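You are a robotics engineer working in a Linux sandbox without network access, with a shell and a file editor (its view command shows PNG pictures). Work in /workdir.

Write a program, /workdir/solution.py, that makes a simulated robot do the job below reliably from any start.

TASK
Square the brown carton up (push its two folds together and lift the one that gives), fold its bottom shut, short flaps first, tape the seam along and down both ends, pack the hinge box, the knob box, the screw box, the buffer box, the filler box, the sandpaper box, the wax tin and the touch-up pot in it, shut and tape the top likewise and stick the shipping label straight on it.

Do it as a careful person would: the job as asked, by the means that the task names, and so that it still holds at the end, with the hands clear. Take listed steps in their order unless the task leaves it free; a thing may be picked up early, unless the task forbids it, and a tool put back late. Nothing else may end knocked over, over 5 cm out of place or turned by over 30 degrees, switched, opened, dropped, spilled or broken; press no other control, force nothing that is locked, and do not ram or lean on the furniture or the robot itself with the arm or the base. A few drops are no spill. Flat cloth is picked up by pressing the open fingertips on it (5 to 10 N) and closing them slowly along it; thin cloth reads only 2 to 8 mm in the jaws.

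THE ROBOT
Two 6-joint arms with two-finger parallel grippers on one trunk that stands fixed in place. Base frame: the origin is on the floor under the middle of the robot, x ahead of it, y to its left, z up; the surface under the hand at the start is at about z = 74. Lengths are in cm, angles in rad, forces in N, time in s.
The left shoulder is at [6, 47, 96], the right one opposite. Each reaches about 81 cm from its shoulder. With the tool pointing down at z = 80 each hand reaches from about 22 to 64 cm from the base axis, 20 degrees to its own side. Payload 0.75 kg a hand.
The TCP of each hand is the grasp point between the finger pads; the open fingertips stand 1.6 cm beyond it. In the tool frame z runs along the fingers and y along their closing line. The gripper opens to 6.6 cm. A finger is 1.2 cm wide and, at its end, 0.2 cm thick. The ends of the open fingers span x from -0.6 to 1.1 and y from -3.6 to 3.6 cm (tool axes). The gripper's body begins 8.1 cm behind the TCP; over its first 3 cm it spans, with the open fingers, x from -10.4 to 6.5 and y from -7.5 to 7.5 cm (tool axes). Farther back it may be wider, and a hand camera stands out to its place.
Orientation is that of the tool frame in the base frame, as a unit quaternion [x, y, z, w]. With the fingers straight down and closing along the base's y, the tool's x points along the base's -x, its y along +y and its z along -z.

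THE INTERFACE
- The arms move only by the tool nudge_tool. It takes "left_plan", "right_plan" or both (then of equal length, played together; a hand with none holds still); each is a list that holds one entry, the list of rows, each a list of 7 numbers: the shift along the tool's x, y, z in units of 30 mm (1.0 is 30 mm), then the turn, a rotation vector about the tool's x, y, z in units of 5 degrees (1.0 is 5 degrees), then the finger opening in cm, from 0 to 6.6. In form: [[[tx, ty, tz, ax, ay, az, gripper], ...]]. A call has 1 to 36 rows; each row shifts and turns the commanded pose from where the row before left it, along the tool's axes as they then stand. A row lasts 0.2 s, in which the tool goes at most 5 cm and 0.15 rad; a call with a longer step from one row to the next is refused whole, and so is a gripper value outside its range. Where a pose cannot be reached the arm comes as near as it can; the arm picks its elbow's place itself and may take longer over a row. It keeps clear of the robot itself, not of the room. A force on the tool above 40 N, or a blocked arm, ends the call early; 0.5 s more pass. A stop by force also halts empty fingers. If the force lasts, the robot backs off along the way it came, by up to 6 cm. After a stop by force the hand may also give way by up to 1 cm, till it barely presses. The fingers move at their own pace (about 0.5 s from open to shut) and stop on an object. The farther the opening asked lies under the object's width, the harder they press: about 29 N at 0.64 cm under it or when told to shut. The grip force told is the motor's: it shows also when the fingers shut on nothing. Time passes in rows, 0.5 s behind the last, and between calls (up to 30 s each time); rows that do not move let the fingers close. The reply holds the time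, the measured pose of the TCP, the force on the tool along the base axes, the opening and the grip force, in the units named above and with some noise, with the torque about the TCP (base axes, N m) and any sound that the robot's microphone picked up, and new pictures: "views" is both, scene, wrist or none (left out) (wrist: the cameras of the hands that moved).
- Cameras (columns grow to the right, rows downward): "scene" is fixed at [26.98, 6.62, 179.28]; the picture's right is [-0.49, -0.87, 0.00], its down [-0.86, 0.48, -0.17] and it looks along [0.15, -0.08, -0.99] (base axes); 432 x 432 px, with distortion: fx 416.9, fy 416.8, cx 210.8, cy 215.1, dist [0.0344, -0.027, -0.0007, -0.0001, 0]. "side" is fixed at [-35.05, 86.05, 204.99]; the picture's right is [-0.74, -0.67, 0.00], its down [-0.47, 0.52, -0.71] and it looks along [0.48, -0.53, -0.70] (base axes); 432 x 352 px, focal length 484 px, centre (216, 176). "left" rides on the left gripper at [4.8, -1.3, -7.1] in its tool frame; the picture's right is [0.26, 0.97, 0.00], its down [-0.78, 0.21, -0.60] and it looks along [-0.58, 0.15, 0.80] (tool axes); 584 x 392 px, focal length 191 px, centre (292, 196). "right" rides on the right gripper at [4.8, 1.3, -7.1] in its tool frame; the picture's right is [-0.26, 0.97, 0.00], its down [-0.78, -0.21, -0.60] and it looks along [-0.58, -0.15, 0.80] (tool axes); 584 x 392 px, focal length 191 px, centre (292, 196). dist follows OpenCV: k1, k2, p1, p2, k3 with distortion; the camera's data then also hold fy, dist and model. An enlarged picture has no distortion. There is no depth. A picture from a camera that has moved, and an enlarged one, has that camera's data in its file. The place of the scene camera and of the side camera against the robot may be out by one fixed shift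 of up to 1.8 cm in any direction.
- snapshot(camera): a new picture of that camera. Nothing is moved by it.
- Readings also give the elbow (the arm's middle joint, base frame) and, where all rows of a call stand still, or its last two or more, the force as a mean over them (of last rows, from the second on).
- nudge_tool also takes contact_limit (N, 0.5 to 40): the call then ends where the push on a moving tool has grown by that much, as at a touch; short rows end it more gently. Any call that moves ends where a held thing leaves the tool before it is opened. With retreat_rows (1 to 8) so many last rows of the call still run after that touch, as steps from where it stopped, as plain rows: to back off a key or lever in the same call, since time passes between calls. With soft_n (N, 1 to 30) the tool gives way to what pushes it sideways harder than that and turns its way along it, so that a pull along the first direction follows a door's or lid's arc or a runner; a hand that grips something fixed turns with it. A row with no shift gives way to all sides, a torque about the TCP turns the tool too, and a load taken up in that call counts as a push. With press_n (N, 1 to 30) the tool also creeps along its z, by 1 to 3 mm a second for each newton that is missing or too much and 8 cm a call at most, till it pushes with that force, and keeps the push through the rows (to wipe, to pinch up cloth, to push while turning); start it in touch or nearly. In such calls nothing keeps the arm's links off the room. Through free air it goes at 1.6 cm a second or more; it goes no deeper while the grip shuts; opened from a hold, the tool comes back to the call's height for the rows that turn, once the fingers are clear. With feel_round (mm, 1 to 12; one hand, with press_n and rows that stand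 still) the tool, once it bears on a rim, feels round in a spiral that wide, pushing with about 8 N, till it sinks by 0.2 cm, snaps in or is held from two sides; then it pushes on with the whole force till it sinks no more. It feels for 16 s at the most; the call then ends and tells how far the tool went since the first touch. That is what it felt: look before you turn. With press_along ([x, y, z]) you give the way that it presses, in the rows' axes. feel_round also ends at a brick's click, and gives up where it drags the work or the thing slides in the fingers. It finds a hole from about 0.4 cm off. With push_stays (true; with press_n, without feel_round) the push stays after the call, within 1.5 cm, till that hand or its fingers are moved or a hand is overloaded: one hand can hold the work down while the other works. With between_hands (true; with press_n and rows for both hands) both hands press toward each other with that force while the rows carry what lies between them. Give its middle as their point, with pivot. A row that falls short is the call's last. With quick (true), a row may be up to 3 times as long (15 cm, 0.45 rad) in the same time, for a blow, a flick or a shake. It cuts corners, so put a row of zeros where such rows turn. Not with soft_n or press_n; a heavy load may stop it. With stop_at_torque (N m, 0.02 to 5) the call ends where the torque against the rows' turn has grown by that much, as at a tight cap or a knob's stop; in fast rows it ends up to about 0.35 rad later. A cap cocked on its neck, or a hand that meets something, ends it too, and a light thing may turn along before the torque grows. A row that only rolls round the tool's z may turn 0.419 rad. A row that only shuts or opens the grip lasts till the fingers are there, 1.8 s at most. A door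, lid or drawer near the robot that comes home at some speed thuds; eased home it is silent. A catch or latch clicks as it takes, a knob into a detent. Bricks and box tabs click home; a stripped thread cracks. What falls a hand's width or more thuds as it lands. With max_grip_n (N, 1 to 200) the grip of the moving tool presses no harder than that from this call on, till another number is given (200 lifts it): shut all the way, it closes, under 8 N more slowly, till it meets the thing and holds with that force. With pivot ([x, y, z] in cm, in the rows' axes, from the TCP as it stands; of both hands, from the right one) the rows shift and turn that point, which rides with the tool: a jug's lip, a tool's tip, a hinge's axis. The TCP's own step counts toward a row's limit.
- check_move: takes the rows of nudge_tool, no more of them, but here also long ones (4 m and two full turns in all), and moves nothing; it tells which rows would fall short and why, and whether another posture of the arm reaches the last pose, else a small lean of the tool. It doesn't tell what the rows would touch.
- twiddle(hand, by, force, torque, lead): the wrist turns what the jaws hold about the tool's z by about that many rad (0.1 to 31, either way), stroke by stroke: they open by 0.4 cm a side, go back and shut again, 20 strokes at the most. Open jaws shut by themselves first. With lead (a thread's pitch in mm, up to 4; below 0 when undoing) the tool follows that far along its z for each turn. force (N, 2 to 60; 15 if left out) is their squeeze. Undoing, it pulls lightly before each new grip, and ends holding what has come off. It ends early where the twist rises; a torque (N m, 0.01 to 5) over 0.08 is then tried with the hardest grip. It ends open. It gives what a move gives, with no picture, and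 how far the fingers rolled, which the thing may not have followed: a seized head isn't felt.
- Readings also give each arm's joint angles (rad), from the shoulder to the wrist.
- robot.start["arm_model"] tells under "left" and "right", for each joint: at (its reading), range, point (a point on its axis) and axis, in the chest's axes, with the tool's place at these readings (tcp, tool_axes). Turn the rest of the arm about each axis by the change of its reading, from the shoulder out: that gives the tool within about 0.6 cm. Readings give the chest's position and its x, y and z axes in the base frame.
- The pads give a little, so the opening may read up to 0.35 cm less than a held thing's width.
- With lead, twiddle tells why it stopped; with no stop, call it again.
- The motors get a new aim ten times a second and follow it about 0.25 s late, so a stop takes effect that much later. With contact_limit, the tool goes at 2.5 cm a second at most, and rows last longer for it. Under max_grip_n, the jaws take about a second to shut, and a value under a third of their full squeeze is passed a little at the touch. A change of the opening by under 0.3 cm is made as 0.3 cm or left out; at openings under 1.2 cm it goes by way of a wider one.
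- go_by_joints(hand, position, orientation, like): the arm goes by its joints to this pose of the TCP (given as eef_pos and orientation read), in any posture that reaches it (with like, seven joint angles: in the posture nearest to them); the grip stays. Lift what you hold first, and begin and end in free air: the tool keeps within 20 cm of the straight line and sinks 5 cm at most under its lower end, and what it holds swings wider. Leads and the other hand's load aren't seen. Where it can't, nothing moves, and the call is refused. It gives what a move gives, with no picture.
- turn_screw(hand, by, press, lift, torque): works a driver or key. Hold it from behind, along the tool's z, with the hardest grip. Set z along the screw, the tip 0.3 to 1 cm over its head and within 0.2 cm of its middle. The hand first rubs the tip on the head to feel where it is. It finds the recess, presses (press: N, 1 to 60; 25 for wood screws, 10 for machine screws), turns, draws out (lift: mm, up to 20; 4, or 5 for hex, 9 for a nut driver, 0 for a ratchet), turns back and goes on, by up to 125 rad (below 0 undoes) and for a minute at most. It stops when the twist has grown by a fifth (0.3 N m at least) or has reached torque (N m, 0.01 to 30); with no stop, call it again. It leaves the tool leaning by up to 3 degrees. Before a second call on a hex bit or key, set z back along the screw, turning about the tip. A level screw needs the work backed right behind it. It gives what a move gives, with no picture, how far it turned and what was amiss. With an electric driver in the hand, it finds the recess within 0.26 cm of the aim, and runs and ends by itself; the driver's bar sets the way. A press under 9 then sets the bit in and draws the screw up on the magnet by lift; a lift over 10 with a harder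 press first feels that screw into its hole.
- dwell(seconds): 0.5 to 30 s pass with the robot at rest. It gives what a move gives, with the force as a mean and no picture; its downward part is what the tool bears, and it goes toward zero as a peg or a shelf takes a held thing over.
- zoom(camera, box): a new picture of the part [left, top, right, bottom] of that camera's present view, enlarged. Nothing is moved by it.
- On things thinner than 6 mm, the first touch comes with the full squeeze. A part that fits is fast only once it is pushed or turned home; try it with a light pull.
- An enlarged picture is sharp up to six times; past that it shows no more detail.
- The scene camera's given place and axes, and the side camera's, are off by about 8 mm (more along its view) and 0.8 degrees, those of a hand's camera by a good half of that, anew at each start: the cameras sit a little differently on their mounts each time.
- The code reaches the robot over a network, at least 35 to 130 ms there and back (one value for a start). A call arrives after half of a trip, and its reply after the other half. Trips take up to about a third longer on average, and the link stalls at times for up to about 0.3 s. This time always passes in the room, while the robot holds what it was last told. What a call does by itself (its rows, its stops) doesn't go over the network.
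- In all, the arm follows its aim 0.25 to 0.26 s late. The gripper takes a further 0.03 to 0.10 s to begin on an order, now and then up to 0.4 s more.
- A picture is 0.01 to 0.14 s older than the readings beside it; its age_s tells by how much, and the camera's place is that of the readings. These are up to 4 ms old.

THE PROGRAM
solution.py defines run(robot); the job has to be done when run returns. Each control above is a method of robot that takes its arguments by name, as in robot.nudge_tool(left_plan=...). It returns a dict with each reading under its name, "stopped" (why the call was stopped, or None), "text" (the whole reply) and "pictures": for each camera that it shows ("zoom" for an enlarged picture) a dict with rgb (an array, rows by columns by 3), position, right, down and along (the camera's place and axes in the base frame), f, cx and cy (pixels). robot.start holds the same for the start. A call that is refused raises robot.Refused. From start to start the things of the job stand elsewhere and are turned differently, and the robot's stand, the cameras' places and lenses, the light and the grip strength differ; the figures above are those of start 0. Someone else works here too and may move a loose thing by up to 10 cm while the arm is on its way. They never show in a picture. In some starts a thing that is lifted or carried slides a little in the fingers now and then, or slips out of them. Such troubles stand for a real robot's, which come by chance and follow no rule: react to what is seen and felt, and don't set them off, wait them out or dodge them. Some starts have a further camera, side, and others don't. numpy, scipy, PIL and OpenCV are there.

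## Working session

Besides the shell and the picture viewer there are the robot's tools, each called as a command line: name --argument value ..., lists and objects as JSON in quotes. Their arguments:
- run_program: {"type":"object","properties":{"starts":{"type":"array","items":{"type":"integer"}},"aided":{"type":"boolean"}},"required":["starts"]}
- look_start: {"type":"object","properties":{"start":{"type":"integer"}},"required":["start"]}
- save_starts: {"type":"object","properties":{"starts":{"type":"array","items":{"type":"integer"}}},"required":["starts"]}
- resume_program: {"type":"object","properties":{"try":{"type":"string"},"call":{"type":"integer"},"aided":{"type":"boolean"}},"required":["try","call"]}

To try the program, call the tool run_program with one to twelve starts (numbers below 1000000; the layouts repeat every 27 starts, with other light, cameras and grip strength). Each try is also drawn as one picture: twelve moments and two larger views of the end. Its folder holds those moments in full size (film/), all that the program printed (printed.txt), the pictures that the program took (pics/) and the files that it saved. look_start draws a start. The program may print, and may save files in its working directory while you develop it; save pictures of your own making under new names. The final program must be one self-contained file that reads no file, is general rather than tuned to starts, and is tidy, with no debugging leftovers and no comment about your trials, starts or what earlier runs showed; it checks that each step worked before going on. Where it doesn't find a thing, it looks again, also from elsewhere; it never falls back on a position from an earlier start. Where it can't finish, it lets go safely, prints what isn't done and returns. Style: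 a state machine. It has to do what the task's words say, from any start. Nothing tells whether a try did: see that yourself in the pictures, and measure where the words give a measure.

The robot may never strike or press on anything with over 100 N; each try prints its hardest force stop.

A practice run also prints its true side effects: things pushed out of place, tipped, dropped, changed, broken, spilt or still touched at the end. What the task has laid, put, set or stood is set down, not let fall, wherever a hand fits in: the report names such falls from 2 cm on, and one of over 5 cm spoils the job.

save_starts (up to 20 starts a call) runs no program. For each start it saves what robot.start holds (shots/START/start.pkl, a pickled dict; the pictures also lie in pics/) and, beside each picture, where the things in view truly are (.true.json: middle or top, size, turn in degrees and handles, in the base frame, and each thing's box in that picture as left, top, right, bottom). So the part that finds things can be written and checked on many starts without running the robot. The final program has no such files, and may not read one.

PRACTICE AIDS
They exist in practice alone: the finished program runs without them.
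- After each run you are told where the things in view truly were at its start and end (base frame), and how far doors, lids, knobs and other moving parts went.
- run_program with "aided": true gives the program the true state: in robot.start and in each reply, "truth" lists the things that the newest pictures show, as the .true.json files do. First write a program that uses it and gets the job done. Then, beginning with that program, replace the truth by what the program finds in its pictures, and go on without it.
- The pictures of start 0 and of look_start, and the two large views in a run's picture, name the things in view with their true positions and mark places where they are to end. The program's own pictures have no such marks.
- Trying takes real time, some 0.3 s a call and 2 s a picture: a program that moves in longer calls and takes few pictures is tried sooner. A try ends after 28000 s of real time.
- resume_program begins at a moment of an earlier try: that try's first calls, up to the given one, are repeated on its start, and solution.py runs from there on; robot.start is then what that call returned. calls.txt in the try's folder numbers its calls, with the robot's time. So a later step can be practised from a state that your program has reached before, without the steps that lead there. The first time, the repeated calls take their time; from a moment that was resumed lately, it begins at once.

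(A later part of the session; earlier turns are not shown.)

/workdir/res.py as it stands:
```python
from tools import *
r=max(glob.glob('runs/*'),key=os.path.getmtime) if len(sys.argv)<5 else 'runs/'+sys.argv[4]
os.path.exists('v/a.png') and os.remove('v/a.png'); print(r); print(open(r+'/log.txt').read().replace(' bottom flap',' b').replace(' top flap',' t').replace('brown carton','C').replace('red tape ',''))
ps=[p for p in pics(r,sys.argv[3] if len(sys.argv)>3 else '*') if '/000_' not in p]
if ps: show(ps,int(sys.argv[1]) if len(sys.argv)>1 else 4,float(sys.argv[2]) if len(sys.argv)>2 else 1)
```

```bash
cd /workdir && cat src/a_base.py src/b_shapes.py src/dev.py
```

```text
"""Square up, tape, pack, seal and label the brown carton. Lengths in cm, base frame."""
import re

import cv2
import numpy as np
from scipy.ndimage import map_coordinates
from scipy.spatial.transform import Rotation

LEFT, RIGHT = "left", "right"
SIDE = {LEFT: -1, RIGHT: 1}
TABLE = 74.0
TIP = 1.6
OPEN = 6.6


class Trouble(Exception):
    """A step that could not be done or did not work."""


# ---------------------------------------------------------------- geometry

def vec(*values):
    return np.array(values, float)


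EX, EY, EZ = np.eye(3)


def unit(v):
    return np.asarray(v, float) / np.linalg.norm(v)


def turn(axis, degrees):
    return cv2.Rodrigues(unit(axis) * np.radians(degrees))[0]


def rx(degrees):
    c, s = np.cos(np.radians(degrees)), np.sin(np.radians(degrees))
    return np.array([[1, 0, 0], [0, c, -s], [0, s, c]])


def ry(degrees):
    c, s = np.cos(np.radians(degrees)), np.sin(np.radians(degrees))
    return np.array([[c, 0, s], [0, 1, 0], [-s, 0, c]])


def rz(degrees):
    c, s = np.cos(np.radians(degrees)), np.sin(np.radians(degrees))
    return np.array([[c, -s, 0], [s, c, 0], [0, 0, 1]])


def sind(degrees):
    return np.sin(np.radians(degrees))


def cosd(degrees):
    return np.cos(np.radians(degrees))


def heading(v):
    return np.degrees(np.arctan2(v[1], v[0]))


def wrap(degrees, period=360):
    return (degrees + period / 2) % period - period / 2


def rotvec(R):
    return Rotation.from_matrix(R).as_rotvec()


def from_rotvec(v):
    return cv2.Rodrigues(np.array(v, float))[0]


def axes(z, x):
    """The rotation with this z axis whose x axis is nearest to x."""
    z = unit(z)
    x = unit(np.asarray(x, float) - z * np.dot(x, z))
    return np.c_[x, np.cross(z, x), z]


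DOWN = axes(-EZ, -EX)


class Pose:
    def __init__(self, p=(0, 0, 0), R=np.eye(3)):
        self.p, self.R = np.array(p, float), np.array(R, float)

    def __matmul__(self, other):
        if isinstance(other, Pose):
            return Pose(self.p + self.R @ other.p, self.R @ other.R)
        return np.asarray(other, float) @ self.R.T + self.p

    def __add__(self, shift):
        return Pose(self.p + shift, self.R)

    def inv(self):
        return Pose(-self.R.T @ self.p, self.R.T)

    def ahead(self, cm):
        return self + self.R[:, 2] * cm

    def toward(self, other, part):
        return Pose(self.p + (other.p - self.p) * part, self.R @ from_rotvec(rotvec(self.R.T @ other.R) * part))

    def gap(self, other):
        """Distance in cm and angle in degrees to the other pose."""
        cosine = np.clip((np.trace(self.R.T @ other.R) - 1) / 2, -1, 1)
        return np.linalg.norm(self.p - other.p), np.degrees(np.arccos(cosine))


def tip_at(point, R):
    """The tool pose that has its fingertips at the point."""
    return Pose(point, R).ahead(-TIP)


def on_table(x, y, yaw):
    return Pose((x, y, TABLE), rz(yaw))


# ---------------------------------------------------------------- kinematics (joint angles in degrees)

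UPPER_ARM = vec(6, 0, 30)
FOREARM, HAND = 30.0, 20.0
JOINT_LOW = vec(-175, -104, 2, -175, -105, -175)
JOINT_HIGH = vec(175, 70, 178, 175, 126, 175)
FLANGE = np.array([[0, 0, 1], [0, 1, 0], [-1, 0, 0.0]])


def shoulder(hand):
    return vec(6, -47 * SIDE[hand], 96)


def chain(hand, q):
    """Elbow, wrist and tool pose at these joint angles."""
    s = SIDE[hand]
    upper = rz(s * q[0]) @ ry(q[1])
    fore = upper @ ry(q[2] - 90)
    elbow = shoulder(hand) + upper @ UPPER_ARM
    wrist = elbow + fore[:, 0] * FOREARM
    last = fore @ rx(s * q[3]) @ ry(q[4]) @ rx(s * q[5])
    return elbow, wrist, Pose(wrist + last[:, 0] * HAND, last @ FLANGE)


def forward(hand, q):
    return chain(hand, q)[2]


def postures(hand, pose):
    """Both wrist postures for a tool pose, and how many cm of stretch the arm has to spare."""
    s = SIDE[hand]
    w = pose.p - pose.R[:, 2] * HAND - shoulder(hand)
    d, upper = np.linalg.norm(w), np.linalg.norm(UPPER_ARM)
    bend = np.arctan2(UPPER_ARM[0], UPPER_ARM[2])
    lift = np.arccos(np.clip((upper ** 2 + d * d - FOREARM ** 2) / (2 * upper * d), -1, 1))
    fold = np.arccos(np.clip((d * d - upper ** 2 - FOREARM ** 2) / (2 * upper * FOREARM), -1, 1))
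    arm = np.degrees([s * np.arctan2(w[1], w[0]), np.arctan2(np.hypot(w[0], w[1]), w[2]) - lift - bend, fold + bend])
    M = (rz(s * arm[0]) @ ry(arm[1] + arm[2] - 90)).T @ pose.R @ FLANGE.T
    found = [np.r_[arm, np.degrees([s * np.arctan2(f * M[1, 0], -f * M[2, 0]), f * np.arccos(np.clip(M[0, 0], -1, 1)),
                                    s * np.arctan2(f * M[0, 1], f * M[0, 2])])] for f in (1, -1)]
    return found, upper + FOREARM - d


def inverse(hand, pose, near):
    """The joint angles for a tool pose that continue from `near`."""
    found = [near + wrap(q - near) for q in postures(hand, pose)[0]]
    return min(found, key=lambda q: np.abs(q - near).sum())


def slack(q):
    """Degrees left to the nearest joint limit, the stretched elbow counting as one."""
    return min((q - JOINT_LOW).min(), (JOINT_HIGH - q).min(), q[2] - 28)


def sag_and_friction(hand, q):
    """By how many degrees gravity pulls the joints off their command and friction holds them back."""
    elbow, wrist, tool = chain(hand, q)
    outward = rz(SIDE[hand] * q[0])[:, 0]
    load = (0.5 * elbow + 0.6 * wrist + 0.3 * tool.p - 1.4 * shoulder(hand)) @ outward / 50
    return vec(0, 1.16 * load - 0.4, 0, 0, 0.1, 0), vec(0.15, 0.33 + 0.79 * abs(load), 0.55, 0.3, 0.3, 0.3)


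# ---------------------------------------------------------------- motion

class Arm:
    """One arm: its calibration, where it is and what it has been told."""

    def __init__(self, hand, reading):
        self.hand = hand
        self.offsets = np.zeros(6)
        self.mount = Pose()
        self.way = np.zeros(6)
        self.bias = np.zeros(6)
        self.traits = np.tile(vec(0, 1), (6, 1))
        self.doubt = np.tile(np.diag([0.2, 0.3]) ** 2, (6, 1, 1))
        self.read(reading)
        self.grip = min(OPEN, self.opening)
        self.command = self.reported
        self.aim = self.joints.copy()

    def read(self, reading):
        name = self.hand + "_"
        self.joints = np.degrees(np.array(reading[name + "joint angles"])[[0, 1, 3, 4, 5, 6]])
        self.reported = Pose(reading[name + "eef_pos"], Rotation.from_quat(reading[name + "orientation"]).as_matrix())
        self.opening = reading[name + "opening"]
        self.force = np.array(reading[name + "force"])

    @property
    def q(self):
        return self.joints + self.offsets

    @property
    def pose(self):
        """Where the tool truly is."""
        return forward(self.hand, self.q)

    @property
    def goal(self):
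        """Where the tool was last sent."""
        return forward(self.hand, self.aim + self.offsets)

    @property
    def tip(self):
        return self.pose.ahead(TIP).p

    def lag(self, q):
        """How far the joints rest from their command, given the way they last moved."""
        sag, friction = sag_and_friction(self.hand, q)
        return sag + self.traits[:, 0] - self.way * friction * self.traits[:, 1]

    def learn(self):
        """After a move through free air: refines each joint's sag and friction."""
        friction = sag_and_friction(self.hand, self.joints)[1]
        for j, miss in enumerate(self.joints - self.aim + self.bias):
            if abs(self.way[j]) == 1 and abs(miss) < 1.3:
                row = vec(1, -self.way[j] * friction[j])
                gain = self.doubt[j] @ row / (row @ self.doubt[j] @ row + 0.25 ** 2)
                self.traits[j] += gain * miss
                self.doubt[j] += np.diag([0.04, 0.02]) ** 2 - np.outer(gain, row @ self.doubt[j])

    def resting_command(self):
        """The command under which the arm would rest where it is."""
        return forward(self.hand, self.joints - self.lag(self.joints))

    def commands(self, path):
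        """Tool commands that lead the joints along a path of true joint angles, in spite of friction."""
        poses = []
        for q in path:
            q = q - self.offsets
            self.way = np.clip(self.way + (q - self.aim) / 0.15, -1, 1)
            self.bias *= np.exp(-np.abs(q - self.aim).max() / 25)
            self.aim = q
            poses.append(forward(self.hand, q - self.lag(q) - self.bias))
        return poses


class Motion:
    """Moves one or both hands along paths of true tool poses."""

    def __init__(self, robot):
        self.robot = robot
        self.reply = robot.start
        self.arms = {hand: Arm(hand, robot.start) for hand in SIDE}

    def take(self, reply):
        self.reply = reply
        for arm in self.arms.values():
            arm.read(reply)
        return reply

    def play(self, commands, **options):
        """Sends tool commands row by row; returns why the robot stopped, or None."""
        rows = {hand: [] for hand in commands}
        ends = {hand: [self.arms[hand].command] for hand in commands}
        for step in zip(*commands.values()):
            gaps = [ends[hand][-1].gap(pose) for hand, pose in zip(commands, step)]
            parts = int(max(max(cm / 4.8, angle / 8.3) for cm, angle in gaps)) + 1
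            for hand, pose in zip(commands, step):
                first = ends[hand][-1]
                for k in range(1, parts + 1):
                    ends[hand].append(first.toward(pose, k / parts))
                    change = ends[hand][-2].inv() @ ends[hand][-1]
                    rows[hand].append([*(change.p / 3), *(np.degrees(rotvec(change.R)) / 5), self.arms[hand].grip])
        count = len(next(iter(rows.values())))
        size = -(-count // -(-count // 36))
        for first in range(0, count, size):
            plans = {hand + "_plan": [np.array(rows[hand][first:first + size]).tolist()] for hand in rows}
            reply = self.take(self.robot.nudge_tool(**plans, **options))
            short = re.search(r".*out of reach.*", reply["text"])
            stopped = reply["stopped"] or short and short.group()
            if stopped:
                self.resume(stopped, {hand: poses[first:first + size + 1] for hand, poses in ends.items()})
                return stopped
        for hand in commands:
            self.arms[hand].command = ends[hand][-1]
        return None

    def resume(self, why, ends):
        """Finds where the commands stand after a stop."""
        row = re.search(r"row (\d+)", why)
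        for hand, poses in ends.items():
            arm = self.arms[hand]
            k = min(int(row.group(1)), len(poses) - 1) if row else 0
            arm.command = arm.reported
            if "out of reach" in why:
                arm.command = arm.resting_command() if hand + " hand out of reach" in self.reply["text"] else poses[k]
            elif row and "row's line" in why:
                way = poses[k].p - poses[k - 1].p
                arm.command = poses[k]
                if np.linalg.norm(way) > 0.02:
                    arm.command = poses[k] + unit(way) * (unit(way) @ (arm.reported.p - poses[k].p))
            arm.aim = arm.joints.copy()

    def trace(self, paths, free=True, **options):
        """Follows paths of true joint angles, one row for each entry; `free` if nothing pushes back."""
        joints = np.stack([np.vstack([self.arms[hand].aim + self.arms[hand].offsets, path])
                           for hand, path in paths.items()])
        parts = np.ceil(np.abs(np.diff(joints, axis=1)).max(axis=(0, 2)) / 11 + 1e-6).astype(int)
        stopped = self.play({hand: self.arms[hand].commands(
            [q for a, b, n in zip(path, path[1:], parts) for q in np.linspace(a, b, n + 1)[1:]])
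            for hand, path in zip(paths, joints)}, **options)
        if free and not stopped:
            for hand in paths:
                self.arms[hand].learn()
        return stopped

    def move(self, speed=3.0, spin=7.0, **options):
        """Goes straight through the tool poses given as left= and right=, at `speed` cm a row."""
        legs = {hand: options.pop(hand) for hand in SIDE if hand in options}
        legs = {hand: [self.arms[hand].goal] + ([way] if isinstance(way, Pose) else list(way))
                for hand, way in legs.items()}
        paths = {hand: [self.arms[hand].aim + self.arms[hand].offsets] for hand in legs}
        for k in range(max(map(len, legs.values())) - 1):
            pairs = {hand: (way[min(k, len(way) - 1)], way[min(k + 1, len(way) - 1)]) for hand, way in legs.items()}
            gaps = [a.gap(b) for a, b in pairs.values()]
            count = max(1, int(np.ceil(max(max(cm / speed, angle / spin) for cm, angle in gaps) - 1e-3)))
            for hand, (a, b) in pairs.items():
                for i in range(1, count + 1):
                    paths[hand].append(inverse(hand, a.toward(b, i / count), paths[hand][-1]))
        return self.trace({hand: path[1:] for hand, path in paths.items()}, **options)

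    def swing(self, **options):
        """Goes by the joints to the true joint angles given as left= and right=."""
        goals = {hand: options.pop(hand) for hand in SIDE if hand in options}
        starts = {hand: self.arms[hand].aim + self.arms[hand].offsets for hand in goals}
        count = max(int(np.max(np.abs(goals[hand] - starts[hand]) / vec(4, 4, 5, 7, 7, 8))) + 1 for hand in goals)
        return self.trace({hand: np.linspace(starts[hand], goals[hand], count + 1)[1:] for hand in goals}, **options)

    def settle(self, *hands, within=0.25, tries=3):
        """In free air: takes out what is left between each tool and its goal."""
        for _ in range(tries):
            commands = {}
            for hand in hands:
                arm = self.arms[hand]
                cm, angle = arm.pose.gap(arm.goal)
                error = arm.joints - arm.aim
                if cm > 1.5 or angle > 3:
                    arm.command = arm.resting_command()
                    arm.bias = np.zeros(6)
                elif cm > within or angle > 5 * within:
                    arm.bias = np.clip(arm.bias + 0.8 * error, -2, 2)
                else:
                    continue
                arm.way = np.where(np.abs(error) > 0.3, -0.8 * np.sign(error), arm.way)
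                commands[hand] = arm.commands([arm.aim + arm.offsets] * 2)
            if not commands:
                return
            self.play(commands)

    def jaws(self, rows=3, **options):
        """Sets the finger openings given as left= and right=."""
        hands = [hand for hand in SIDE if hand in options]
        for hand in hands:
            self.arms[hand].grip = options.pop(hand)
        return self.play({hand: [self.arms[hand].command] * rows for hand in hands}, **options)


# ---------------------------------------------------------------- shapes

LONG, WIDE, HIGH, FLAP = 12.15, 8.65, 5.05, 8.5


class Block:
    """An upright or tilted box, for keeping clear of it."""

    def __init__(self, name, pose, half):
        self.name, self.pose, self.half = name, pose, np.array(half, float)

    def distance(self, points):
        out = np.abs(self.pose.inv() @ points) - self.half
        return np.linalg.norm(np.maximum(out, 0), axis=-1) + np.minimum(out.max(axis=-1), 0)


def lofted(*sections):
    """Points on a body given by cross-sections (z, x low, x high, y low, y high)."""
    sections = np.array(sections, float)
    points = []
    for a, b in zip(sections, sections[1:]):
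        for z, x0, x1, y0, y1 in np.linspace(a, b, int(np.abs(b - a).max() / 1.2) + 2):
            points += [(x, y, z) for x in np.linspace(x0, x1, int((x1 - x0) / 1.3) + 2)
                       for y in np.linspace(y0, y1, int((y1 - y0) / 1.3) + 2)]
    return np.unique(np.round(points, 2), axis=0)


FINGER = lofted((TIP, -0.4, 0.9, 0, 0.15), (-4, -2.4, 2.6, 0.45, 2.4), (-5.5, -2.9, 2.9, 0.55, 2.6), (-7.5, -2, 2, 0.7, 2.6))
BODY = {"rail": lofted((-7.5, -2, 2, -7.6, 7.6), (-10.3, -2.4, 2.4, -7.6, 7.6)),
        "wrist": lofted((-8.8, -3.9, 3.2, -2.2, 2.2), (-13.6, -3.9, 3, -2.5, 2.5), (-22, -3, 3, -3, 3)),
        "housing": lofted((-9.7, -10.4, -10, -2.3, 2.3), (-11.4, -11.4, -4, -2.3, 2.3),
                          (-12.3, -11.8, -4, -2.3, 2.3), (-14.2, -8.2, -4, -2.3, 2.3)),
        "camera": lofted((-7, 3, 6.1, -2.4, 2.4), (-9.2, 3, 6.1, -2.4, 2.4))}


def fingers(opening):
    one = FINGER + EY * opening / 2
    return np.vstack([one, one * vec(1, -1, 1)])


def flap_pose(top, end, side, degrees):
    """Frame on the hinge of the flap at an end or a side (-1 or 1): z along the flap, x out of its outer face."""
    hinge = Pose(vec(side * WIDE, end * LONG, 0.3 * abs(side)), rz(heading((side, end))))
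    return top @ hinge @ Pose(R=ry(-degrees))


def carton_blocks(top, short=(0, 0), long=(0, 0)):
    """Walls and upper flaps of the squared carton; `top` lies in its mouth with y along the seam."""
    blocks = []
    for (end, side), degrees in zip(((-1, 0), (1, 0), (0, -1), (0, 1)), (*short, *long)):
        width = LONG if side else WIDE - 0.4
        name = f"{'long' if side else 'short'} {end + side:+d}"
        blocks.append(Block("wall " + name, flap_pose(top, end, side, 0).ahead(-HIGH), (0.15, width, HIGH)))
        blocks.append(Block("flap " + name, flap_pose(top, end, side, degrees).ahead(FLAP / 2), (0.15, width, FLAP / 2)))
    return blocks


ROLLER, ROLLER_RADIUS = vec(14.1, -5.15, 0), 1.2
ROLL, ROLL_RADIUS = vec(3.85, 0.7, 0), 5.3
GUN = np.vstack([[ROLL + ROLL_RADIUS * rz(a)[:, 0] + z * EZ for a in range(0, 360, 12) for z in (-2.9, 0, 2.5)],
                 [vec(x, -1.7 + y, z) for x in np.arange(-14.4, -1.5, 1.2) for y in (-1.1, 1.1) for z in (-1.7, 1.7)]])


# ---- development helpers
import pickle, time, os
import sys,types
_mod=types.ModuleType('devmod'); sys.modules['devmod']=_mod
for _k,_v in list(globals().items()):
    if isinstance(_v,type) and _v.__module__==__name__: _v.__module__='devmod'; setattr(_mod,_k,_v)
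np.set_printoptions(precision=2,suppress=True,linewidth=200)
DRY=bool(os.environ.get('DRY'))
LOG=open('log.txt','w',buffering=1)
def say(*a): print(*a,file=LOG)
CAL={2:(vec(-0.74,-0.03,0.66,2.06,-1.1,0.43),vec(0.83,1.08,-0.31,-3.9,-0.82,3.78))}
class Rec:
    def __init__(s,robot):
        s.r=robot; s.start=robot.start; s.Refused=robot.Refused; s.n=0; s.truth={}; s.calls=[]; s.see(robot.start)
    def see(s,r):
        for t in r.get('truth') or []: s.truth[t['name']]=dict(t,n=s.n)
    def __getattr__(s,name):
        f=getattr(s.r,name)
        def g(**k):
            r=f(**k); s.n+=1; s.see(r); return r
        return g
def parts(arm):
    f=fingers(arm.grip); d=dict(BODY,finger=f[f[:,2]<-.5])
    if getattr(arm,'held',None) is not None: d['held']=arm.held
    return d
class DevMotion(Motion):
    world=None
    def trace(s,paths,**o):
        w=[]
        for h,p in paths.items():
            p=np.array(p); sl=[slack(q) for q in p]; k=int(np.argmin(sl))
            if sl[k]<3 or p[:,2].max()>163: w.append('%s slack %.0f at %d/%d q=%s'%(h,sl[k],k,len(p),np.round(p[k])))
            if np.abs(p[:,4]).min()<12: w.append('%s singular %.0f'%(h,np.abs(p[:,4]).min()))
        if DRY:
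            n=len(p); low={}
            for k in range(n):
                W=[Block('slab',Pose((0,0,70)),(15.5,70,13.5)),Block('table',Pose((70,0,70)),(48,100,4))]+(s.world(k/max(n-1,1)) if callable(s.world) else s.world or [])
                pts={}
                for h,a in s.arms.items():
                    P=forward(h,paths[h][k]) if h in paths else a.goal
                    pts[h]={nm:P@x for nm,x in parts(a).items()}
                    if h in paths:
                        for nm,x in pts[h].items():
                            for B in W:
                                d=B.distance(x).min()
                                if d<low.get((h,nm,B.name),(.6,))[0]: low[h,nm,B.name]=(d,k)
                from scipy.spatial import cKDTree
                for nm,x in pts[LEFT].items():
                    for n2,y in pts[RIGHT].items():
                        if np.linalg.norm(x.mean(0)-y.mean(0))<25:
                            d=cKDTree(x).query(y)[0].min()
                            if d<low.get(('hands',nm,n2),(1.5,))[0]: low['hands',nm,n2]=(d,k)
            w+=['%s %s/%s %.1f at %d/%d'%(*key,*v,n) for key,v in low.items()]
        if w: say('  WARN','; '.join(w))
        return super().trace(paths,**o)
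    def play(s,commands,**o):
        if DRY:
            for h in commands:
                a=s.arms[h]; a.joints=a.aim.copy(); a.command=commands[h][-1]; a.reported=forward(h,a.joints); a.opening=a.grip
            s.robot.n+=1; say(s.robot.n,*['%s tip %s q %s'%(h[0],np.round(s.arms[h].tip,1),np.round(s.arms[h].q).astype(int)) for h in commands]); return
        r=super().play(commands,**o)
        t=''
        for h in commands:
            a=s.arms[h]; t+=' %s tip %s err %s F %s g %.2f'%(h[0],np.round(a.tip,1),np.round(a.pose.p-a.goal.p,1),np.round(a.force).astype(int),a.opening)
            s.robot.calls.append(dict(n=s.robot.n,h=h,q=a.joints,qc=inverse(h,a.command,a.joints),aim=a.aim,way=a.way.copy(),F=a.force,g=a.opening,stop=r,bias=a.bias.copy()))
        extra=[l for l in s.reply['text'].split('\n') if not re.match(r'(left|right)_(eef_pos|orientation|force|wrist_torque|opening|gripper_force|joint angles|elbow):|chest|clock|stops so|(left|right) joints allow',l)]
        say(s.robot.n,s.reply['clock'],re.sub(r'\[ +','[',re.sub(' +',' ',t)),*extra)
        s.dump()
        if r and 'row\'s line' not in r and getattr(s,'strict',True): raise Trouble(r)
        return r
    def dump(s):
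        with open('state.pkl','ab') as f: pickle.dump((s.robot.n,{h:dict(vars(a)) for h,a in s.arms.items()},getattr(s,'extra',None)),f)
        pickle.dump(s.robot.calls,open('calls.pkl','wb'))
class _U(pickle.Unpickler):
    def find_class(s,m,n): return globals()[n] if n in globals() and not m.startswith('numpy') else super().find_class(m,n)
def restore(m,run,n):
    f=open('/workdir/runs/%s/state.pkl'%run,'rb'); best=None
    try:
        while 1:
            e=_U(f).load()
            if e[0]<=n: best=e
    except EOFError: pass
    for h,d in best[1].items(): vars(m.arms[h]).update(d)
    m.robot.n=n; m.extra=best[2]
def angles(m):
    t=m.robot.truth; n=m.robot.n
    say('   ',' | '.join('%s %.0f'%(k.replace('brown carton ',''),v['now']) for k,v in sorted(t.items()) if 'now' in v and v['n']==n),
        *['%s %s yaw %s tilt %s'%(k,t[k]['centre'],t[k]['yaw'],t[k]['tilt']) for k in('brown carton','red tape gun') if k in t and t[k]['n']==n])
def look(m,P=None,half=25,cam='scene'):
    if DRY: return
    if cam=='side' and cam not in m.sc: return
    if P is None: r=m.robot.snapshot(camera=cam)
    else:
        sc=m.sc[cam]; q=np.array(P)-sc['position']; d=q@sc['along']; u=sc['cx']+sc['f']*(q@sc['right'])/d; v=sc['cy']+sc['f']*(q@sc['down'])/d; w=sc['f']*half/d
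        H,W=sc['rgb'].shape[:2]; w=min(w,H/2); u=np.clip(u,w,W-w); v=np.clip(v,w,H-w)
        r=m.robot.zoom(camera=cam,box=[int(u-w),int(v-w),int(u+w),int(v+w)])
    angles(m); return r
def begin(robot,start,run=None,n=0):
    m=DevMotion(Rec(robot)); m.sc=pickle.load(open('/workdir/shots/%d/start.pkl'%start,'rb'))['pictures']
    if run:
        restore(m,run,n)
        if not DRY: m.take(robot.start) if 'clock' in robot.start else 0
    else:
        for h,o in zip((LEFT,RIGHT),CAL[start]): m.arms[h].offsets=o
    if DRY: robot.m=m
    return m,m.arms[LEFT],m.arms[RIGHT]
def series(m,key,waits,cam='scene'):
    if DRY: return
    out=[]; clock=m.reply['clock']
    for w in waits:
        if w: clock=m.robot.dwell(seconds=w)['clock']
        r=m.robot.snapshot(camera=cam); clock+=.13
        out.append('%.1f:'%clock+'/'.join('%.0f'%t['now'] for k in key for t in r['truth'] if t['name']=='brown carton '+k))
    say('series',key,*out)
```

resume_program --try "065_start2" --call 257 --aided true

```text
start 2: the program ran to its end; ended at 698 s after 76 calls; force stops 0; side effects: none; picture: runs/066_start2/film.png
truly, at the start (base frame, cm): brown carton middle [41.0, -3.5, 74.2], turned -90.0 degrees; hinge box middle [37.1, 13.9, 75.8], turned -92.0 degrees; brown carton inside top [36.5, -3.5, 82.8], turned -90.0 degrees; knob box middle [27.5, 25.7, 76.0], turned 158.0 degrees; screw box middle [65.2, 21.4, 75.4], turned -83.0 degrees; buffer box middle [35.7, 29.5, 75.1], turned -169.0 degrees; filler box middle [52.3, 16.1, 75.1], turned -78.0 degrees; sandpaper box middle [47.8, 30.5, 75.2], turned -45.0 degrees; wax tin middle [61.5, -5.5, 75.3], turned -15.0 degrees; touch-up pot middle [36.5, 22.1, 76.0], turned -11.0 degrees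; shipping label middle [65.5, -28.0, 81.5], turned -90.0 degrees; brown carton back bottom flap middle [31.6, -20.5, 75.2], turned to 0.0 degrees (shut 90.0, open 0.0); brown carton front bottom flap middle [31.6, -3.5, 74.2], turned to 0.0 degrees (shut 90.0, open 0.0); end rail middle [39.0, 42.5, 84.3], turned -90.0 degrees; brown carton left bottom flap middle [32.0, 0.0, 74.9], turned to 0.0 degrees (shut 90.0, open 0.0); brown carton back wall middle [41.0, -20.5, 75.2], turned to 178.0 degrees (shut 90.0, open 0.0)
truly, at the end (base frame, cm): brown carton middle [40.2, -0.5, 79.2], turned -37.0 degrees; hinge box middle [36.6, -4.0, 76.3], turned -34.0 degrees; brown carton inside top [35.0, -7.4, 74.8], turned -37.0 degrees; knob box middle [34.8, -11.7, 76.6], turned -129.0 degrees; screw box middle [36.6, -4.9, 79.5], turned -38.0 degrees; buffer box middle [39.3, -14.9, 75.8], turned -38.0 degrees; filler box middle [43.0, -9.1, 75.8], turned -37.0 degrees; sandpaper box middle [30.9, 0.6, 76.0], turned 144.0 degrees; wax tin middle [25.9, -5.2, 76.0], turned 101.0 degrees; touch-up pot middle [30.6, -9.0, 76.6], turned -143.0 degrees; shipping label middle [65.5, -28.0, 81.5], turned -90.0 degrees; brown carton left top flap middle [29.0, -2.8, 84.3], turned to 84.8 degrees (shut 90.0, open 0.0); brown carton right top flap middle [41.5, -12.4, 84.1], turned to 87.5 degrees (shut 90.0, open 0.0); brown carton back top flap middle [30.3, -14.7, 88.6], turned to 0.4 degrees (shut 90.0, open 0.0); brown carton left wall middle [25.4, -0.3, 79.2], turned to 88.3 degrees (shut 90.0, open 0.0); brown carton front top flap middle [40.2, -0.5, 88.6], turned to 0.7 degrees (shut 90.0, open 0.0)
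truly, parts that move: brown carton back bottom flap turns from 90 (shut) to 0 (open) degrees: 0 at the start, 0 to 90.7 on the way, 90.2 at the end; brown carton front bottom flap turns from 90 (shut) to 0 (open) degrees: 0 at the start, 0 to 90.4 on the way, 90.2 at the end; brown carton left bottom flap turns from 90 (shut) to 0 (open) degrees: 0 at the start, 0 to 100.8 on the way, 89.7 at the end; brown carton back wall turns from 90 (shut) to 0 (open) degrees: 178 at the start, 91.8 to 178 on the way, 91.8 at the end; brown carton left wall turns from 90 (shut) to 0 (open) degrees: 88.2 at the start, 88.2 to 88.3 on the way, 88.3 at the end; brown carton right wall turns from 90 (shut) to 0 (open) degrees: 88.2 at the start, 88.2 to 88.3 on the way, 88.3 at the end; brown carton right bottom flap turns from 90 (shut) to 0 (open) degrees: 105.4 at the start, 89.8 to 105.4 on the way, 89.8 at the end; brown carton right top flap turns from 90 (shut) to 0 (open) degrees: -0 at the start, -0 to 143.7 on the way, 87.5 at the end
```

```bash
cd /workdir && python res.py 5 .45 | cut -c1-170
```

```text
runs/066_start2
touch-up pot (np.float64(3.912282558056727), 'left', 105, 0, 1, 15, 0, np.float64(0.5), np.float64(2.2), 21)
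258 534.2  l tip [36.5 22.4 81.8] err [0. 0. 0.1] F [2 0 3] g 6.61
260 535.8  l tip [36.5 22.2 75.8] err [0.1 -0.1 0.1] F [1 -1 2] g 6.61
261 537.5  l tip [36.5 22.3 75.6] err [0. -0.1 -0.1] F [-1 0 8] g 4.25 left_mean force: [0.0, 0.27, 6.88] right_mean force: [3.73, 1.86, 1.3]
262 538.9  l tip [36.5 22.1 81.8] err [0. -0.2 0.1] F [0 0 -6] g 4.25
264 550.2  l tip [32. -0.1 95.3] err [0. -0.1 -0.2] F [-8 13 -5] g 4.25
265 552.1  l tip [29.3 1.5 84.9] err [0.2 -0. -0.3] F [2 -2 2] g 4.25
266 553.1  l tip [29.1 1.5 85.1] err [-0. -0. -0.1] F [7 -11 -2] g 4.25
267 555.2  l tip [28.9 1.6 76.9] err [-0.2 0. -0.2] F [-1 0 1] g 4.25
268 556.4  l tip [28.9 1.6 76.8] err [-0.2 0.1 -0.3] F [-2 3 2] g 5.54 left_mean force: [-1.92, 2.74, 1.73] right_mean force: [1.7, 0.96, -0.28]
269 559.5  l tip [31.9 0. 95.3] err [-0. -0. -0.2] F [-8 12 -4] g 5.54
   U [32.32 -0.6  74.  ] 4.0
   placed touch-up pot [-3.89  2.08  2.6 ] 74.0 7
hinge box (np.float64(3.063684312028532), 'left', 0, 40, 1, 19, -14, np.float64(0.6), 2.5, 5)
271 564.6  l tip [36.7 15.2 81.8] err [-0. 0.1 0.2] F [2 -1 3] g 6.55
273 566.3  l tip [37. 15.4 75.7] err [0.3 0.2 0. ] F [-4 3 3] g 6.55
274 567.5  l tip [36.7 14.8 75.8] err [-0. -0.3 0.1] F [-1 1 3] g 6.55
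275 569.2  l tip [36.7 14.8 75.8] err [0. -0.3 0.1] F [-2 1 4] g 4.75 left_mean force: [-1.57, 1.33, 3.25] right_mean force: [1.4, 0.73, 0.05]
276 570.6  l tip [36.5 15.3 81.6] err [-0.2 0.1 -0. ] F [1 -1 -6] g 4.75
277 574.5  l tip [32.8 -1.3 95.3] err [-0. -0.1 -0.3] F [1 -2 2] g 4.75
278 576.3  l tip [35.4 -1.9 85.6] err [-0.1 0.1 -0.3] F [0 -2 1] g 4.75
279 577.4  l tip [35.6 -1.9 85.5] err [0.1 0. -0.4] F [2 -5 -5] g 4.75
280 578.4  l tip [35.6 -2. 86. ] err [0.1 -0.1 0.1] F [4 -8 -4] g 4.75
281 580.5  l tip [35.7 -1.9 78.2] err [0.1 0.1 0.4] F [-1 -1 5] g 4.77
282 581.9  l tip [35.5 -1.8 77.9] err [0. 0.1 0.2] F [-2 1 3] g 5.98 left_mean force: [-0.75, 1.41, 2.71] right_mean force: [0.97, 0.6, 0.11]
283 584.8  l tip [32.8 -1.2 95.7] err [-0.1 0. 0. ] F [0 0 -5] g 5.96
   U [32.51 -0.9  74.  ] 2.0
   placed hinge box [3.22 0.59 3.5 ] 7.0 26
knob box (np.float64(4.090019406946108), 'left', 270, -5, -1, 15, 0, np.float64(0.4), 2.5, 14)
286 595.1  l tip [27.6 25.5 81.9] err [0. -0.3 0.1] F [0 -1 2] g 6.55
287 596.2  l tip [27.5 25.8 81.5] err [-0. 0. -0.2] F [0 0 2] g 6.55
289 597.9  l tip [27.7 25.8 75.8] err [0.1 0. 0.1] F [1 -1 3] g 6.55
290 599.5  l tip [27.6 25.8 75.8] err [0. -0. 0.] F [0 -1 6] g 4.95 left_mean force: [0.52, -0.06, 6.09] right_mean force: [0.83, 0.33, 0.09]
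291 601.0  l tip [27.4 26. 81.7] err [-0.1 0.2 -0. ] F [0 2 -6] g 4.95
292 605.8  l tip [32.3 -2.1 95.1] err [0.1 -0.1 -0.3] F [-6 10 -3] g 4.95
293 607.7  l tip [29.7 -3.4 84.9] err [0.1 0.1 -0.4] F [-6 11 -2] g 4.95
294 608.7  l tip [29.5 -3.5 85. ] err [-0. -0. -0.2] F [7 -12 -2] g 4.95
295 610.9  l tip [29.5 -3.6 77.1] err [-0. -0.1 -0.1] F [1 -1 4] g 4.95
296 612.3  l tip [29.4 -3.6 77. ] err [-0.1 -0.1 -0.2] F [2 -4 4] g 6.01 left_mean force: [1.14, -2.86, 4.17] right_mean force: [0.54, 0.14, -0.19]
297 615.4  l tip [32.1 -2.1 95.7] err [-0.2 -0.1 0.3] F [0 0 -4] g 6.05
   U [32.51 -0.9  74.  ] 2.0
   placed knob box [-3.6  -2.58  2.6 ] 88.0 6
screw box (np.float64(2.2578590202654274), 'left', 12, 30, 1, 15, -8, np.float64(0.3), np.float64(1.4), 17)
300 624.6  l tip [65.5 20.5 80.7] err [0. 0.1 -0.2] F [-13 4 0] g 6.05
302 626.2  l tip [65.6 20.4 74.8] err [0.1 0. -0.1] F [-8 4 3] g 6.05
303 627.8  l tip [65.6 20.2 74.8] err [0.1 -0.2 -0.1] F [-3 0 3] g 4.23 left_mean force: [-4.34, 1.56, 1.98] right_mean force: [0.35, 0.22, 0.0]
304 629.2  l tip [65.4 20.4 80.7] err [-0.1 -0. -0.1] F [4 -2 -4] g 4.19
305 634.5  l tip [32.8 -1.6 95.4] err [-0.1 -0.1 -0.2] F [1 -1 3] g 4.19
306 636.3  l tip [35.1 -2. 84.4] err [-0.3 -0.1 -0.3] F [0 -2 2] g 4.19
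307 637.4  l tip [35.3 -1.9 84.4] err [-0. 0. -0.2] F [-1 0 0] g 4.19
308 638.8  l tip [35.5 -1.9 80.2] err [0.1 0. 0. ] F [1 -2 2] g 4.10
309 640.1  l tip [35.4 -2. 80. ] err [0.1 -0. -0.1] F [0 -3 2] g 5.18 left_mean force: [0.42, -1.76, 2.38] right_mean force: [0.34, 0.11, 0.03]
310 642.5  l tip [33. -1.4 95.8] err [0.1 0.1 0.2] F [0 0 -3] g 5.18
   U [32.51 -0.9  74.  ] 2.0
   placed screw box [2.9 0.2 5.5] -1.0 3
312 646.0  l tip [29.8 36. 106.4] err [-0.2 -0. 0. ] F [6 -2 3] g 5.18
    left t 2 | right t 0 C [41.1, -0.6, 79.2] yaw -88.0 tilt 90
314 652.3  l tip [29.5 17.3 99.2] err [0.1 -0.1 0. ] F [-4 6 -2] g 6.39 r tip [35.7 -19.2 99.3] err [0.1 -0.1 0.1] F [-4 -5 -2] g 6.23
315 653.9  l tip [29.5 16.7 90.3] err [0.1 -0.1 0.1] F [1 -1 4] g 6.39 r tip [35.9 -18.5 90.7] err [0.2 0.2 0.5] F [1 1 3] g 6.23
316 657.6  l tip [29.8 9.4 87.7] err [0.1 0.1 0.4] F [-4 9 4] g 6.34 r tip [35.5 -11.4 87.4] err [0.2 -0.3 0.1] F [-5 -10 3] g 6.35
    back t 0 | front t 1 | left t 52 | left wall 88 | right t 56 | right wall 88 C [41.1, -0.6, 79.2] yaw -87.0 tilt 90
318 660.6  l tip [29.5 10.3 80.7] err [-0.1 -0.5 0.5] F [1 -6 5] g 6.44 r tip [35.7 -11.7 80.9] err [0.2 0.8 0.6] F [1 4 5] g 6.53
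    left b 90 | left t 131 | left wall 88 | right b 90 | right t 120 | right wall 88 C [41.1, -0.6, 79.2] yaw -87.0 tilt 90
320 662.0  l tip [29.5 10.3 80.5] err [-0.1 -0.5 0.6] F [-1 -2 10] g 4.63 r tip [35.7 -11.9 80.5] err [0.2 0.7 0.6] F [0 4 4] g 4.59
321 663.9  l tip [29.5 10.1 80.5] err [-0.1 -0.7 0.6] F [2 -7 11] g 2.95 r tip [35.6 -11.8 80.4] err [0.2 0.8 0.5] F [-1 5 10] g 2.54 left_mean force: [1.88, -6.78, 10.47
    left b 90 | left t 139 | left wall 88 | right b 90 | right t 144 | right wall 88 C [40.9, -0.2, 79.2] yaw -89.0 tilt 90
    left b 90 | left t 139 | left wall 88 | right b 90 | right t 144 | right wall 88 C [40.9, -0.2, 79.2] yaw -89.0 tilt 90
324 669.0  l tip [25.3 -3.2 80.5] err [1. 0. 0.6] F [-2 13 10] g 2.93 r tip [46. -12.3 80.3] err [-0.4 0.4 0.4] F [-9 -5 6] g 2.54
    left b 90 | left t 139 | left wall 88 | right t 144 | right wall 88 C [40.2, -0.4, 79.2] yaw -37.0 tilt 90
327 687.1  l tip [24.9 -3.4 80. ] err [0.7 -0.1 0.1] F [0 4 3] g 5.06 r tip [46.2 -12.2 80.4] err [-0.2 0.5 0.5] F [-2 0 2] g 5.06 left_mean force: [-0.34, 5.0, 5.14] rig
328 689.3  l tip [21.9 -1.4 94.7] err [0.1 0.2 -0.2] F [1 1 -4] g 5.02 r tip [48.9 -14.5 95. ] err [0. -0. 0.1] F [1 0 -3] g 5.02
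    back t 0 | front t 1 | left t 85 | left wall 88 | right t 88 C [40.2, -0.5, 79.2] yaw -37.0 tilt 90
series ['left t', 'right t'] 692.2:85/88 698.0:85/88
```

View /workdir/v/a.png

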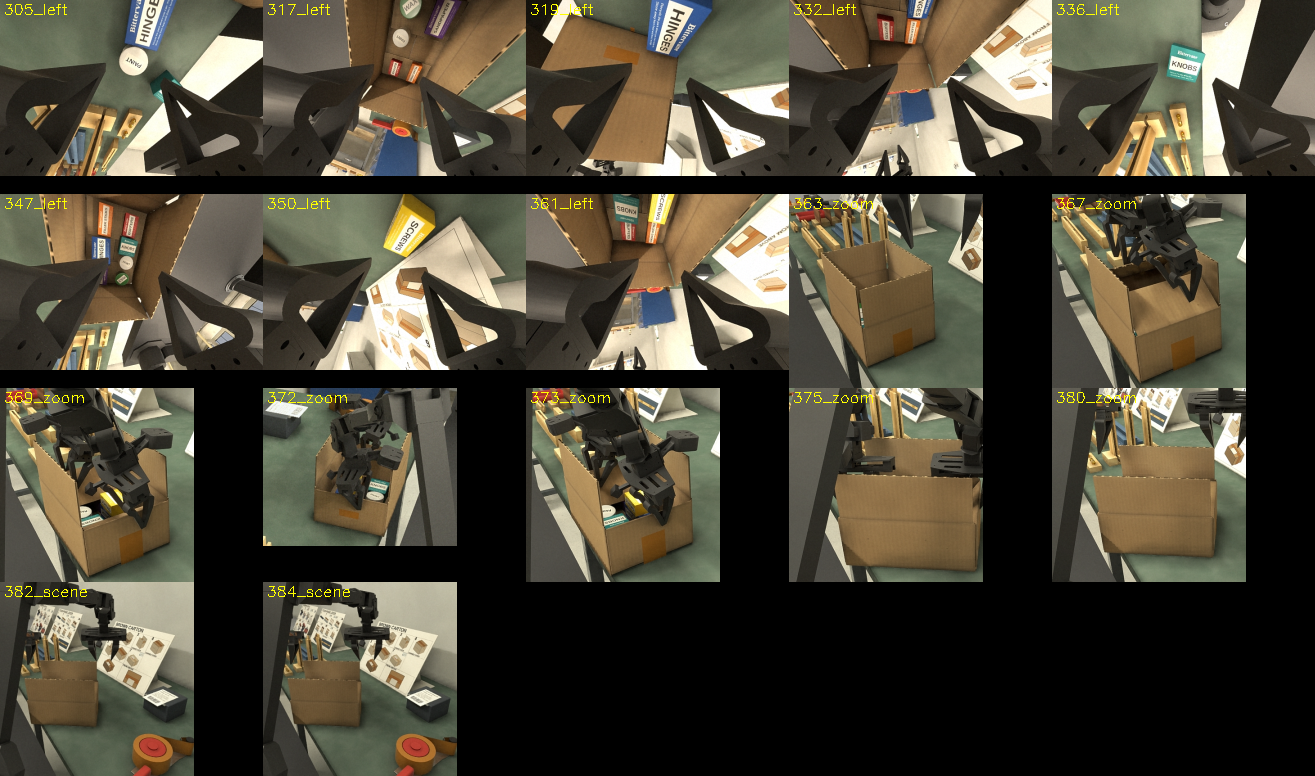

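```bash
cd /workdir && cat exp/e21.py; echo ------; cat exp/e24.py; echo -----; cat exp/e20.py; echo ----; cat exp/e26.py; echo ----; cat exp/e1.py; echo ---; cat exp/e3.py; echo ---; cat exp/e17.py; cat res.py dry.py mk.sh
```

```text
def run(robot):
    m,L,R=begin(robot,2,'048_start2',94)
    C=Pose((33.1,-8.9,92.6),rz(50)); W=Pose((35.3,-8,92.6),rz(55)); c=W.p
    m.strict=False
    m.jaws(left=4); E=endframe(C,LEFT)
    m.move(left=pusher(E,2.4,-4.3,gap=4,lean=15),speed=1,free=False); look(m,c,20)
    m.jaws(left=0,rows=5); look(m,c,20)
    grips={h:C.inv()@a.goal for h,a in m.arms.items()}
    m.move(**{h:W@g+vec(0,0,.8) for h,g in grips.items()},speed=1,free=False); look(m,c,20)
    m.move(**{h:W@g for h,g in grips.items()},speed=1,free=False); look(m,c,20)
    m.strict=False
    m.jaws(left=5,right=5); m.strict=True
    m.move(**{h:[a.goal+vec(0,0,4),a.goal+W.R@vec(0,-3*SIDE[h],15)] for h,a in m.arms.items()},speed=2,free=False)
    look(m,c,24); C=carton(m,W); L.grip=R.grip=6.4
    m.world=carton_blocks(C,(90,90))
    m.swing(**{h:postures(h,longpusher(C,h,0,3,up=5,y=-9*SIDE[h]))[0][0] for h in SIDE})
    m.move(**{h:longpusher(C,h,0,1.5) for h in SIDE}); m.world=None
    for bs in((0,15,30,45),(60,75,90,95)):
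        m.move(**{h:[longpusher(C,h,b) for b in bs] for h in SIDE},speed=1.2,free=False); look(m,c,22)
    if not DRY: m.robot.dwell(seconds=10)
    m.move(**{h:[longpusher(C,h,b) for b in (75,60,45)]+[longpusher(C,h,40,1,up=5,y=-7*SIDE[h])] for h in SIDE},speed=2,free=False)
    look(m,c,22); C=carton(m,W)
    G=Pose((44.9,-46.1,76.9),rz(10)); R.grip=5; L.grip=6.6
    m.world=carton_blocks(C,(90,90),(49,49))
    g=G@Pose((-4.1,-1.7,-.55),DOWN@rz(180))
    def hold(z,y=7): return C@tip_at((0,y,z),endtool(LEFT,35))
    m.swing(left=postures(LEFT,hold(11))[0][0],right=postures(RIGHT,g+vec(0,0,16))[0][0])
    m.move(right=g+vec(0,0,5),left=hold(8))
    m.world=carton_blocks(C,(90,90),(90,90))
    m.move(right=g,left=hold(-1.2),speed=1,free=False)
    m.jaws(right=0,rows=5)
    m.move(right=[g+vec(-4,-1,12),g+vec(-4,-1,24)],speed=1.2,free=False); R.held=HOLD.inv()@GUN
    m.swing(right=postures(RIGHT,gun(C,-18,-3,-25))[0][0],free=False); m.settle(RIGHT)
    look(m,c+C.R@vec(0,-12,3),22); C=carton(m,C); say(C.inv()@truegun(m)@ROLLER)
------
def run(robot):
    m,L,R=begin(robot,2,'050_start2',126)
    C=Pose((34.85,-7.04,92.6),rz(54)); c=C.p
    m.move(left=L.goal+vec(0,0,-.6),free=False)
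    tape(m,C)
    G=Pose((44.9,-46.1,76.9),rz(10))
    g=G@Pose((-4.1,-1.7,-.55),DOWN@rz(180))
    m.world=carton_blocks(C,(90,90),(90,90))
    m.move(left=[L.goal+vec(0,0,5),L.goal+vec(-5,12,12)],right=[gun(C,0,5,0),gun(C,-16,5,-10)],free=False)
    m.swing(right=postures(RIGHT,g+vec(-4,-1,20))[0][0],free=False); m.world=None; R.held=None
    look(m,G.p+vec(0,0,8),22)
    m.move(right=[g+vec(0,0,11.5),g+vec(-2.2,0,8),g+vec(-3.7,0,4),g+vec(-4,0,0)],speed=1,free=False)
    look(m,G.p+vec(0,0,8),22)
    m.jaws(right=5); m.move(right=R.goal+vec(0,0,15))
    look(m,G.p+vec(0,0,8),22); look(m,c,22); carton(m,C)
-----
def run(robot):
    m,L,R=begin(robot,2,'044_start2',69)
    C=Pose((34.2,-8.6,92.6),rz(44)); c=C.p
    look(m,c,24); C,sh=backframe(m,C)
    E=endframe(C,RIGHT,sh); E0=endframe(C,RIGHT)
    R.grip=6.4; m.world=carton_blocks(C)
    m.move(right=[pusher(E,-3,14)+vec(0,0,2),pusher(E,-2.5,6)])
    m.world=[b for b in carton_blocks(C) if 'flap short' not in b.name]
    P=[pusher(E.toward(E0,min(1,k/6)),w,z) for k,(w,z) in enumerate(ARC)]
    for part in (P[:4],P[4:7],P[7:10],P[10:]):
        m.move(right=part,speed=1,free=False); look(m,c,20)
    m.jaws(right=0,rows=5); look(m,c,20)
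    C,sh=backframe(m,C)
    m.jaws(left=3); E=endframe(C,LEFT)
    m.move(left=L.goal.ahead(-6)); L.grip=6.4
    m.swing(left=postures(LEFT,pusher(E,-3,14))[0][0]); m.move(left=pusher(E,-2.5,6))
    look(m,c,20)
    P=[pusher(E,w,z) for w,z in ARC]
    for part in (P[:4],P[4:10],P[10:]):
        m.move(left=part,speed=1,free=False); look(m,c,20)
    m.jaws(left=0,rows=5); look(m,c,20)
----
def run(robot):
    m,L,R=begin(robot,2,'057_start2',168)
    import json,glob
    T={t['name']:t for f in glob.glob('/workdir/shots/2/pics/*.true.json') for t in json.load(open(f))['things']}
    U=on_table(33,-5,8)
    flip(m,Pose((35.08,-7.03,92.6),rz(53)),U); U=upright(m,U)
    U=pack(m,U,T)
----
def run(robot):
    m,L,R=begin(robot,2)
    K=on_table(41,-3.5,0); c=K@vec(0,-6,8)
    RL=K.R@rx(-28)@DOWN; RR=K.R@rx(15)@DOWN
    L.grip=R.grip=0
    A=K@vec(2,12,.3); B=K@vec(0,-12,.3); C=K@vec(0,-29,.4)
    m.move(left=tip_at(A+vec(0,1.2,12),RL),right=tip_at(C+vec(0,-1.5,12),RR),speed=4)
    m.move(left=tip_at(A+vec(0,1.2,3),RL),right=tip_at(C+vec(0,-1.5,3),RR))
    m.settle(LEFT,RIGHT)
    m.move(left=tip_at(A+vec(0,1.2,0),RL),right=tip_at(C+vec(0,-1.5,0),RR),speed=1)
    look(m,c,32)
    m.move(left=tip_at(A+vec(0,0,0),RL),right=tip_at(C+vec(0,.6,0),RR),speed=.5)
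    look(m,c,32)
    def arc(a,r=16.4): return tip_at(B+K.R@vec(0,-r*cosd(a),r*sind(a)),K.R@rx(15+a*.45)@DOWN)
    for a0,a1 in((0,15),(15,45),(45,70)):
        m.move(right=[arc(a) for a in np.arange(a0+3,a1+1,3)],speed=1.5)
        look(m,c,32)
---
def run(robot):
    m,L,R=begin(robot,2,'016_start2',41)
    K=on_table(40.9,-10.2,-1); c=K@vec(0,0,8)
    B=K@vec(0,-12,.3)
    RL=K.R@rx(-40)@DOWN
    P=K@vec(2,12.3,0)
    def fork(a,r=17.,back=0):
        C=B+K.R@vec(0,-r*cosd(a),r*sind(a)); Rr=K.R@rx(np.interp(a,[45,90,150],[55,30,10]))@DOWN
        return Pose(C,Rr).ahead(-back+np.interp(a,[45,90,150],[.3,.6,-.3]))
    R.grip=3
    m.move(left=[tip_at(P+vec(0,3,3),RL),tip_at(P+vec(0,1,2),RL),tip_at(P+vec(0,1,-.3),RL)],right=[R.goal+vec(0,-12,0),fork(45,back=8),fork(45,back=3)])
    m.move(left=tip_at(P+vec(0,0,-.3),RL),right=fork(45),speed=1)
    look(m,c,32)
    m.move(right=[fork(a) for a in np.arange(45,91,5)],speed=1.5)
    look(m,c,32)
    m.move(left=[L.goal+vec(0,4,6),L.goal+vec(-5,20,20)])
    look(m,c,32)
    m.move(right=[fork(a) for a in np.arange(90,151,5)],speed=1.5)
    look(m,c,32)
    m.move(right=[fork(a) for a in np.arange(150,89,-5)]+[fork(90,back=4)],speed=1.5)
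    look(m,c,32)
    series(m,['left wall'],[2,10])
---
def run(robot):
    m,L,R=begin(robot,2,'025_start2',56)
    W=Pose((36,-10,92.6),rz(45)); c=W.p
    S=Pose((41-5.05,-15.6,90.7-8.65),rz(-1)@ry(-90))
    pinch=Pose((8.65,1,7.4),endtool(LEFT,35))
    bent=flap_pose(Pose(),0,1,-12)@flap_pose(Pose(),0,1,0).inv()@pinch; pinch=Pose(pinch.p,bent.R)
    mid=Pose((0,0,-5.05))
    m.world=carton_blocks(S)
    L.grip=4
    m.move(right=[R.goal+vec(0,-10,5),Pose((35,-42,100),DOWN)])
    m.swing(left=postures(LEFT,(S@pinch).ahead(-8)+vec(0,0,6))[0][0])
    m.move(left=S@pinch+vec(-4,2,0.3)); m.settle(LEFT)
    m.move(left=S@pinch,speed=1.5)
    m.jaws(left=0,rows=4); m.world=None
    look(m,c,28)
    A=S@mid+vec(0,0,10); B=W@mid+vec(0,0,5)
    def at(M): return M@mid.inv()@bent
    m.move(left=at(A),speed=1.5,free=False)
    look(m,c,28)
    m.move(left=[at(A.toward(B,t)) for t in np.linspace(.1,1,10)],speed=2,spin=5,free=False)
    look(m,c,28)
    m.move(left=W@bent,speed=1,free=False)
    look(m,c,28)
    m.move(left=W@pinch,speed=1,free=False); m.jaws(left=3)
    m.move(left=L.goal.ahead(-6))
    look(m,c,28); carton(m,W)
from tools import *
r=max(glob.glob('runs/*'),key=os.path.getmtime) if len(sys.argv)<5 else 'runs/'+sys.argv[4]
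os.path.exists('v/a.png') and os.remove('v/a.png'); print(r); print(open(r+'/log.txt').read().replace(' bottom flap',' b').replace(' top flap',' t').replace('brown carton','C').replace('red tape ',''))
ps=[p for p in pics(r,sys.argv[3] if len(sys.argv)>3 else '*') if '/000_' not in p]
if ps: show(ps,int(sys.argv[1]) if len(sys.argv)>1 else 4,float(sys.argv[2]) if len(sys.argv)>2 else 1)
import os,sys,runpy,pickle
os.environ['DRY']='1'
class R:
    start=pickle.load(open('/workdir/shots/%s/start.pkl'%(sys.argv[2] if len(sys.argv)>2 else 2),'rb'))
    class Refused(Exception): pass
    def __getattr__(s,n): return lambda **k: dict(s.start)
os.makedirs('/tmp/dry',exist_ok=True); os.chdir('/tmp/dry')
try: runpy.run_path('/workdir/solution.py')['run'](R())
finally:
    L=open('log.txt').read().split('\n')
    if len(sys.argv)>1 and sys.argv[1]=='v': print('\n'.join(L))
    else: print('\n'.join(l+' -> '+L[i+1] for i,l in enumerate(L) if 'WARN' in l) or 'dry ok',len(L))
#!/bin/bash
cat src/[a-c]_*.py src/dev.py "$@" > solution.py; python3 -m py_compile solution.py
```

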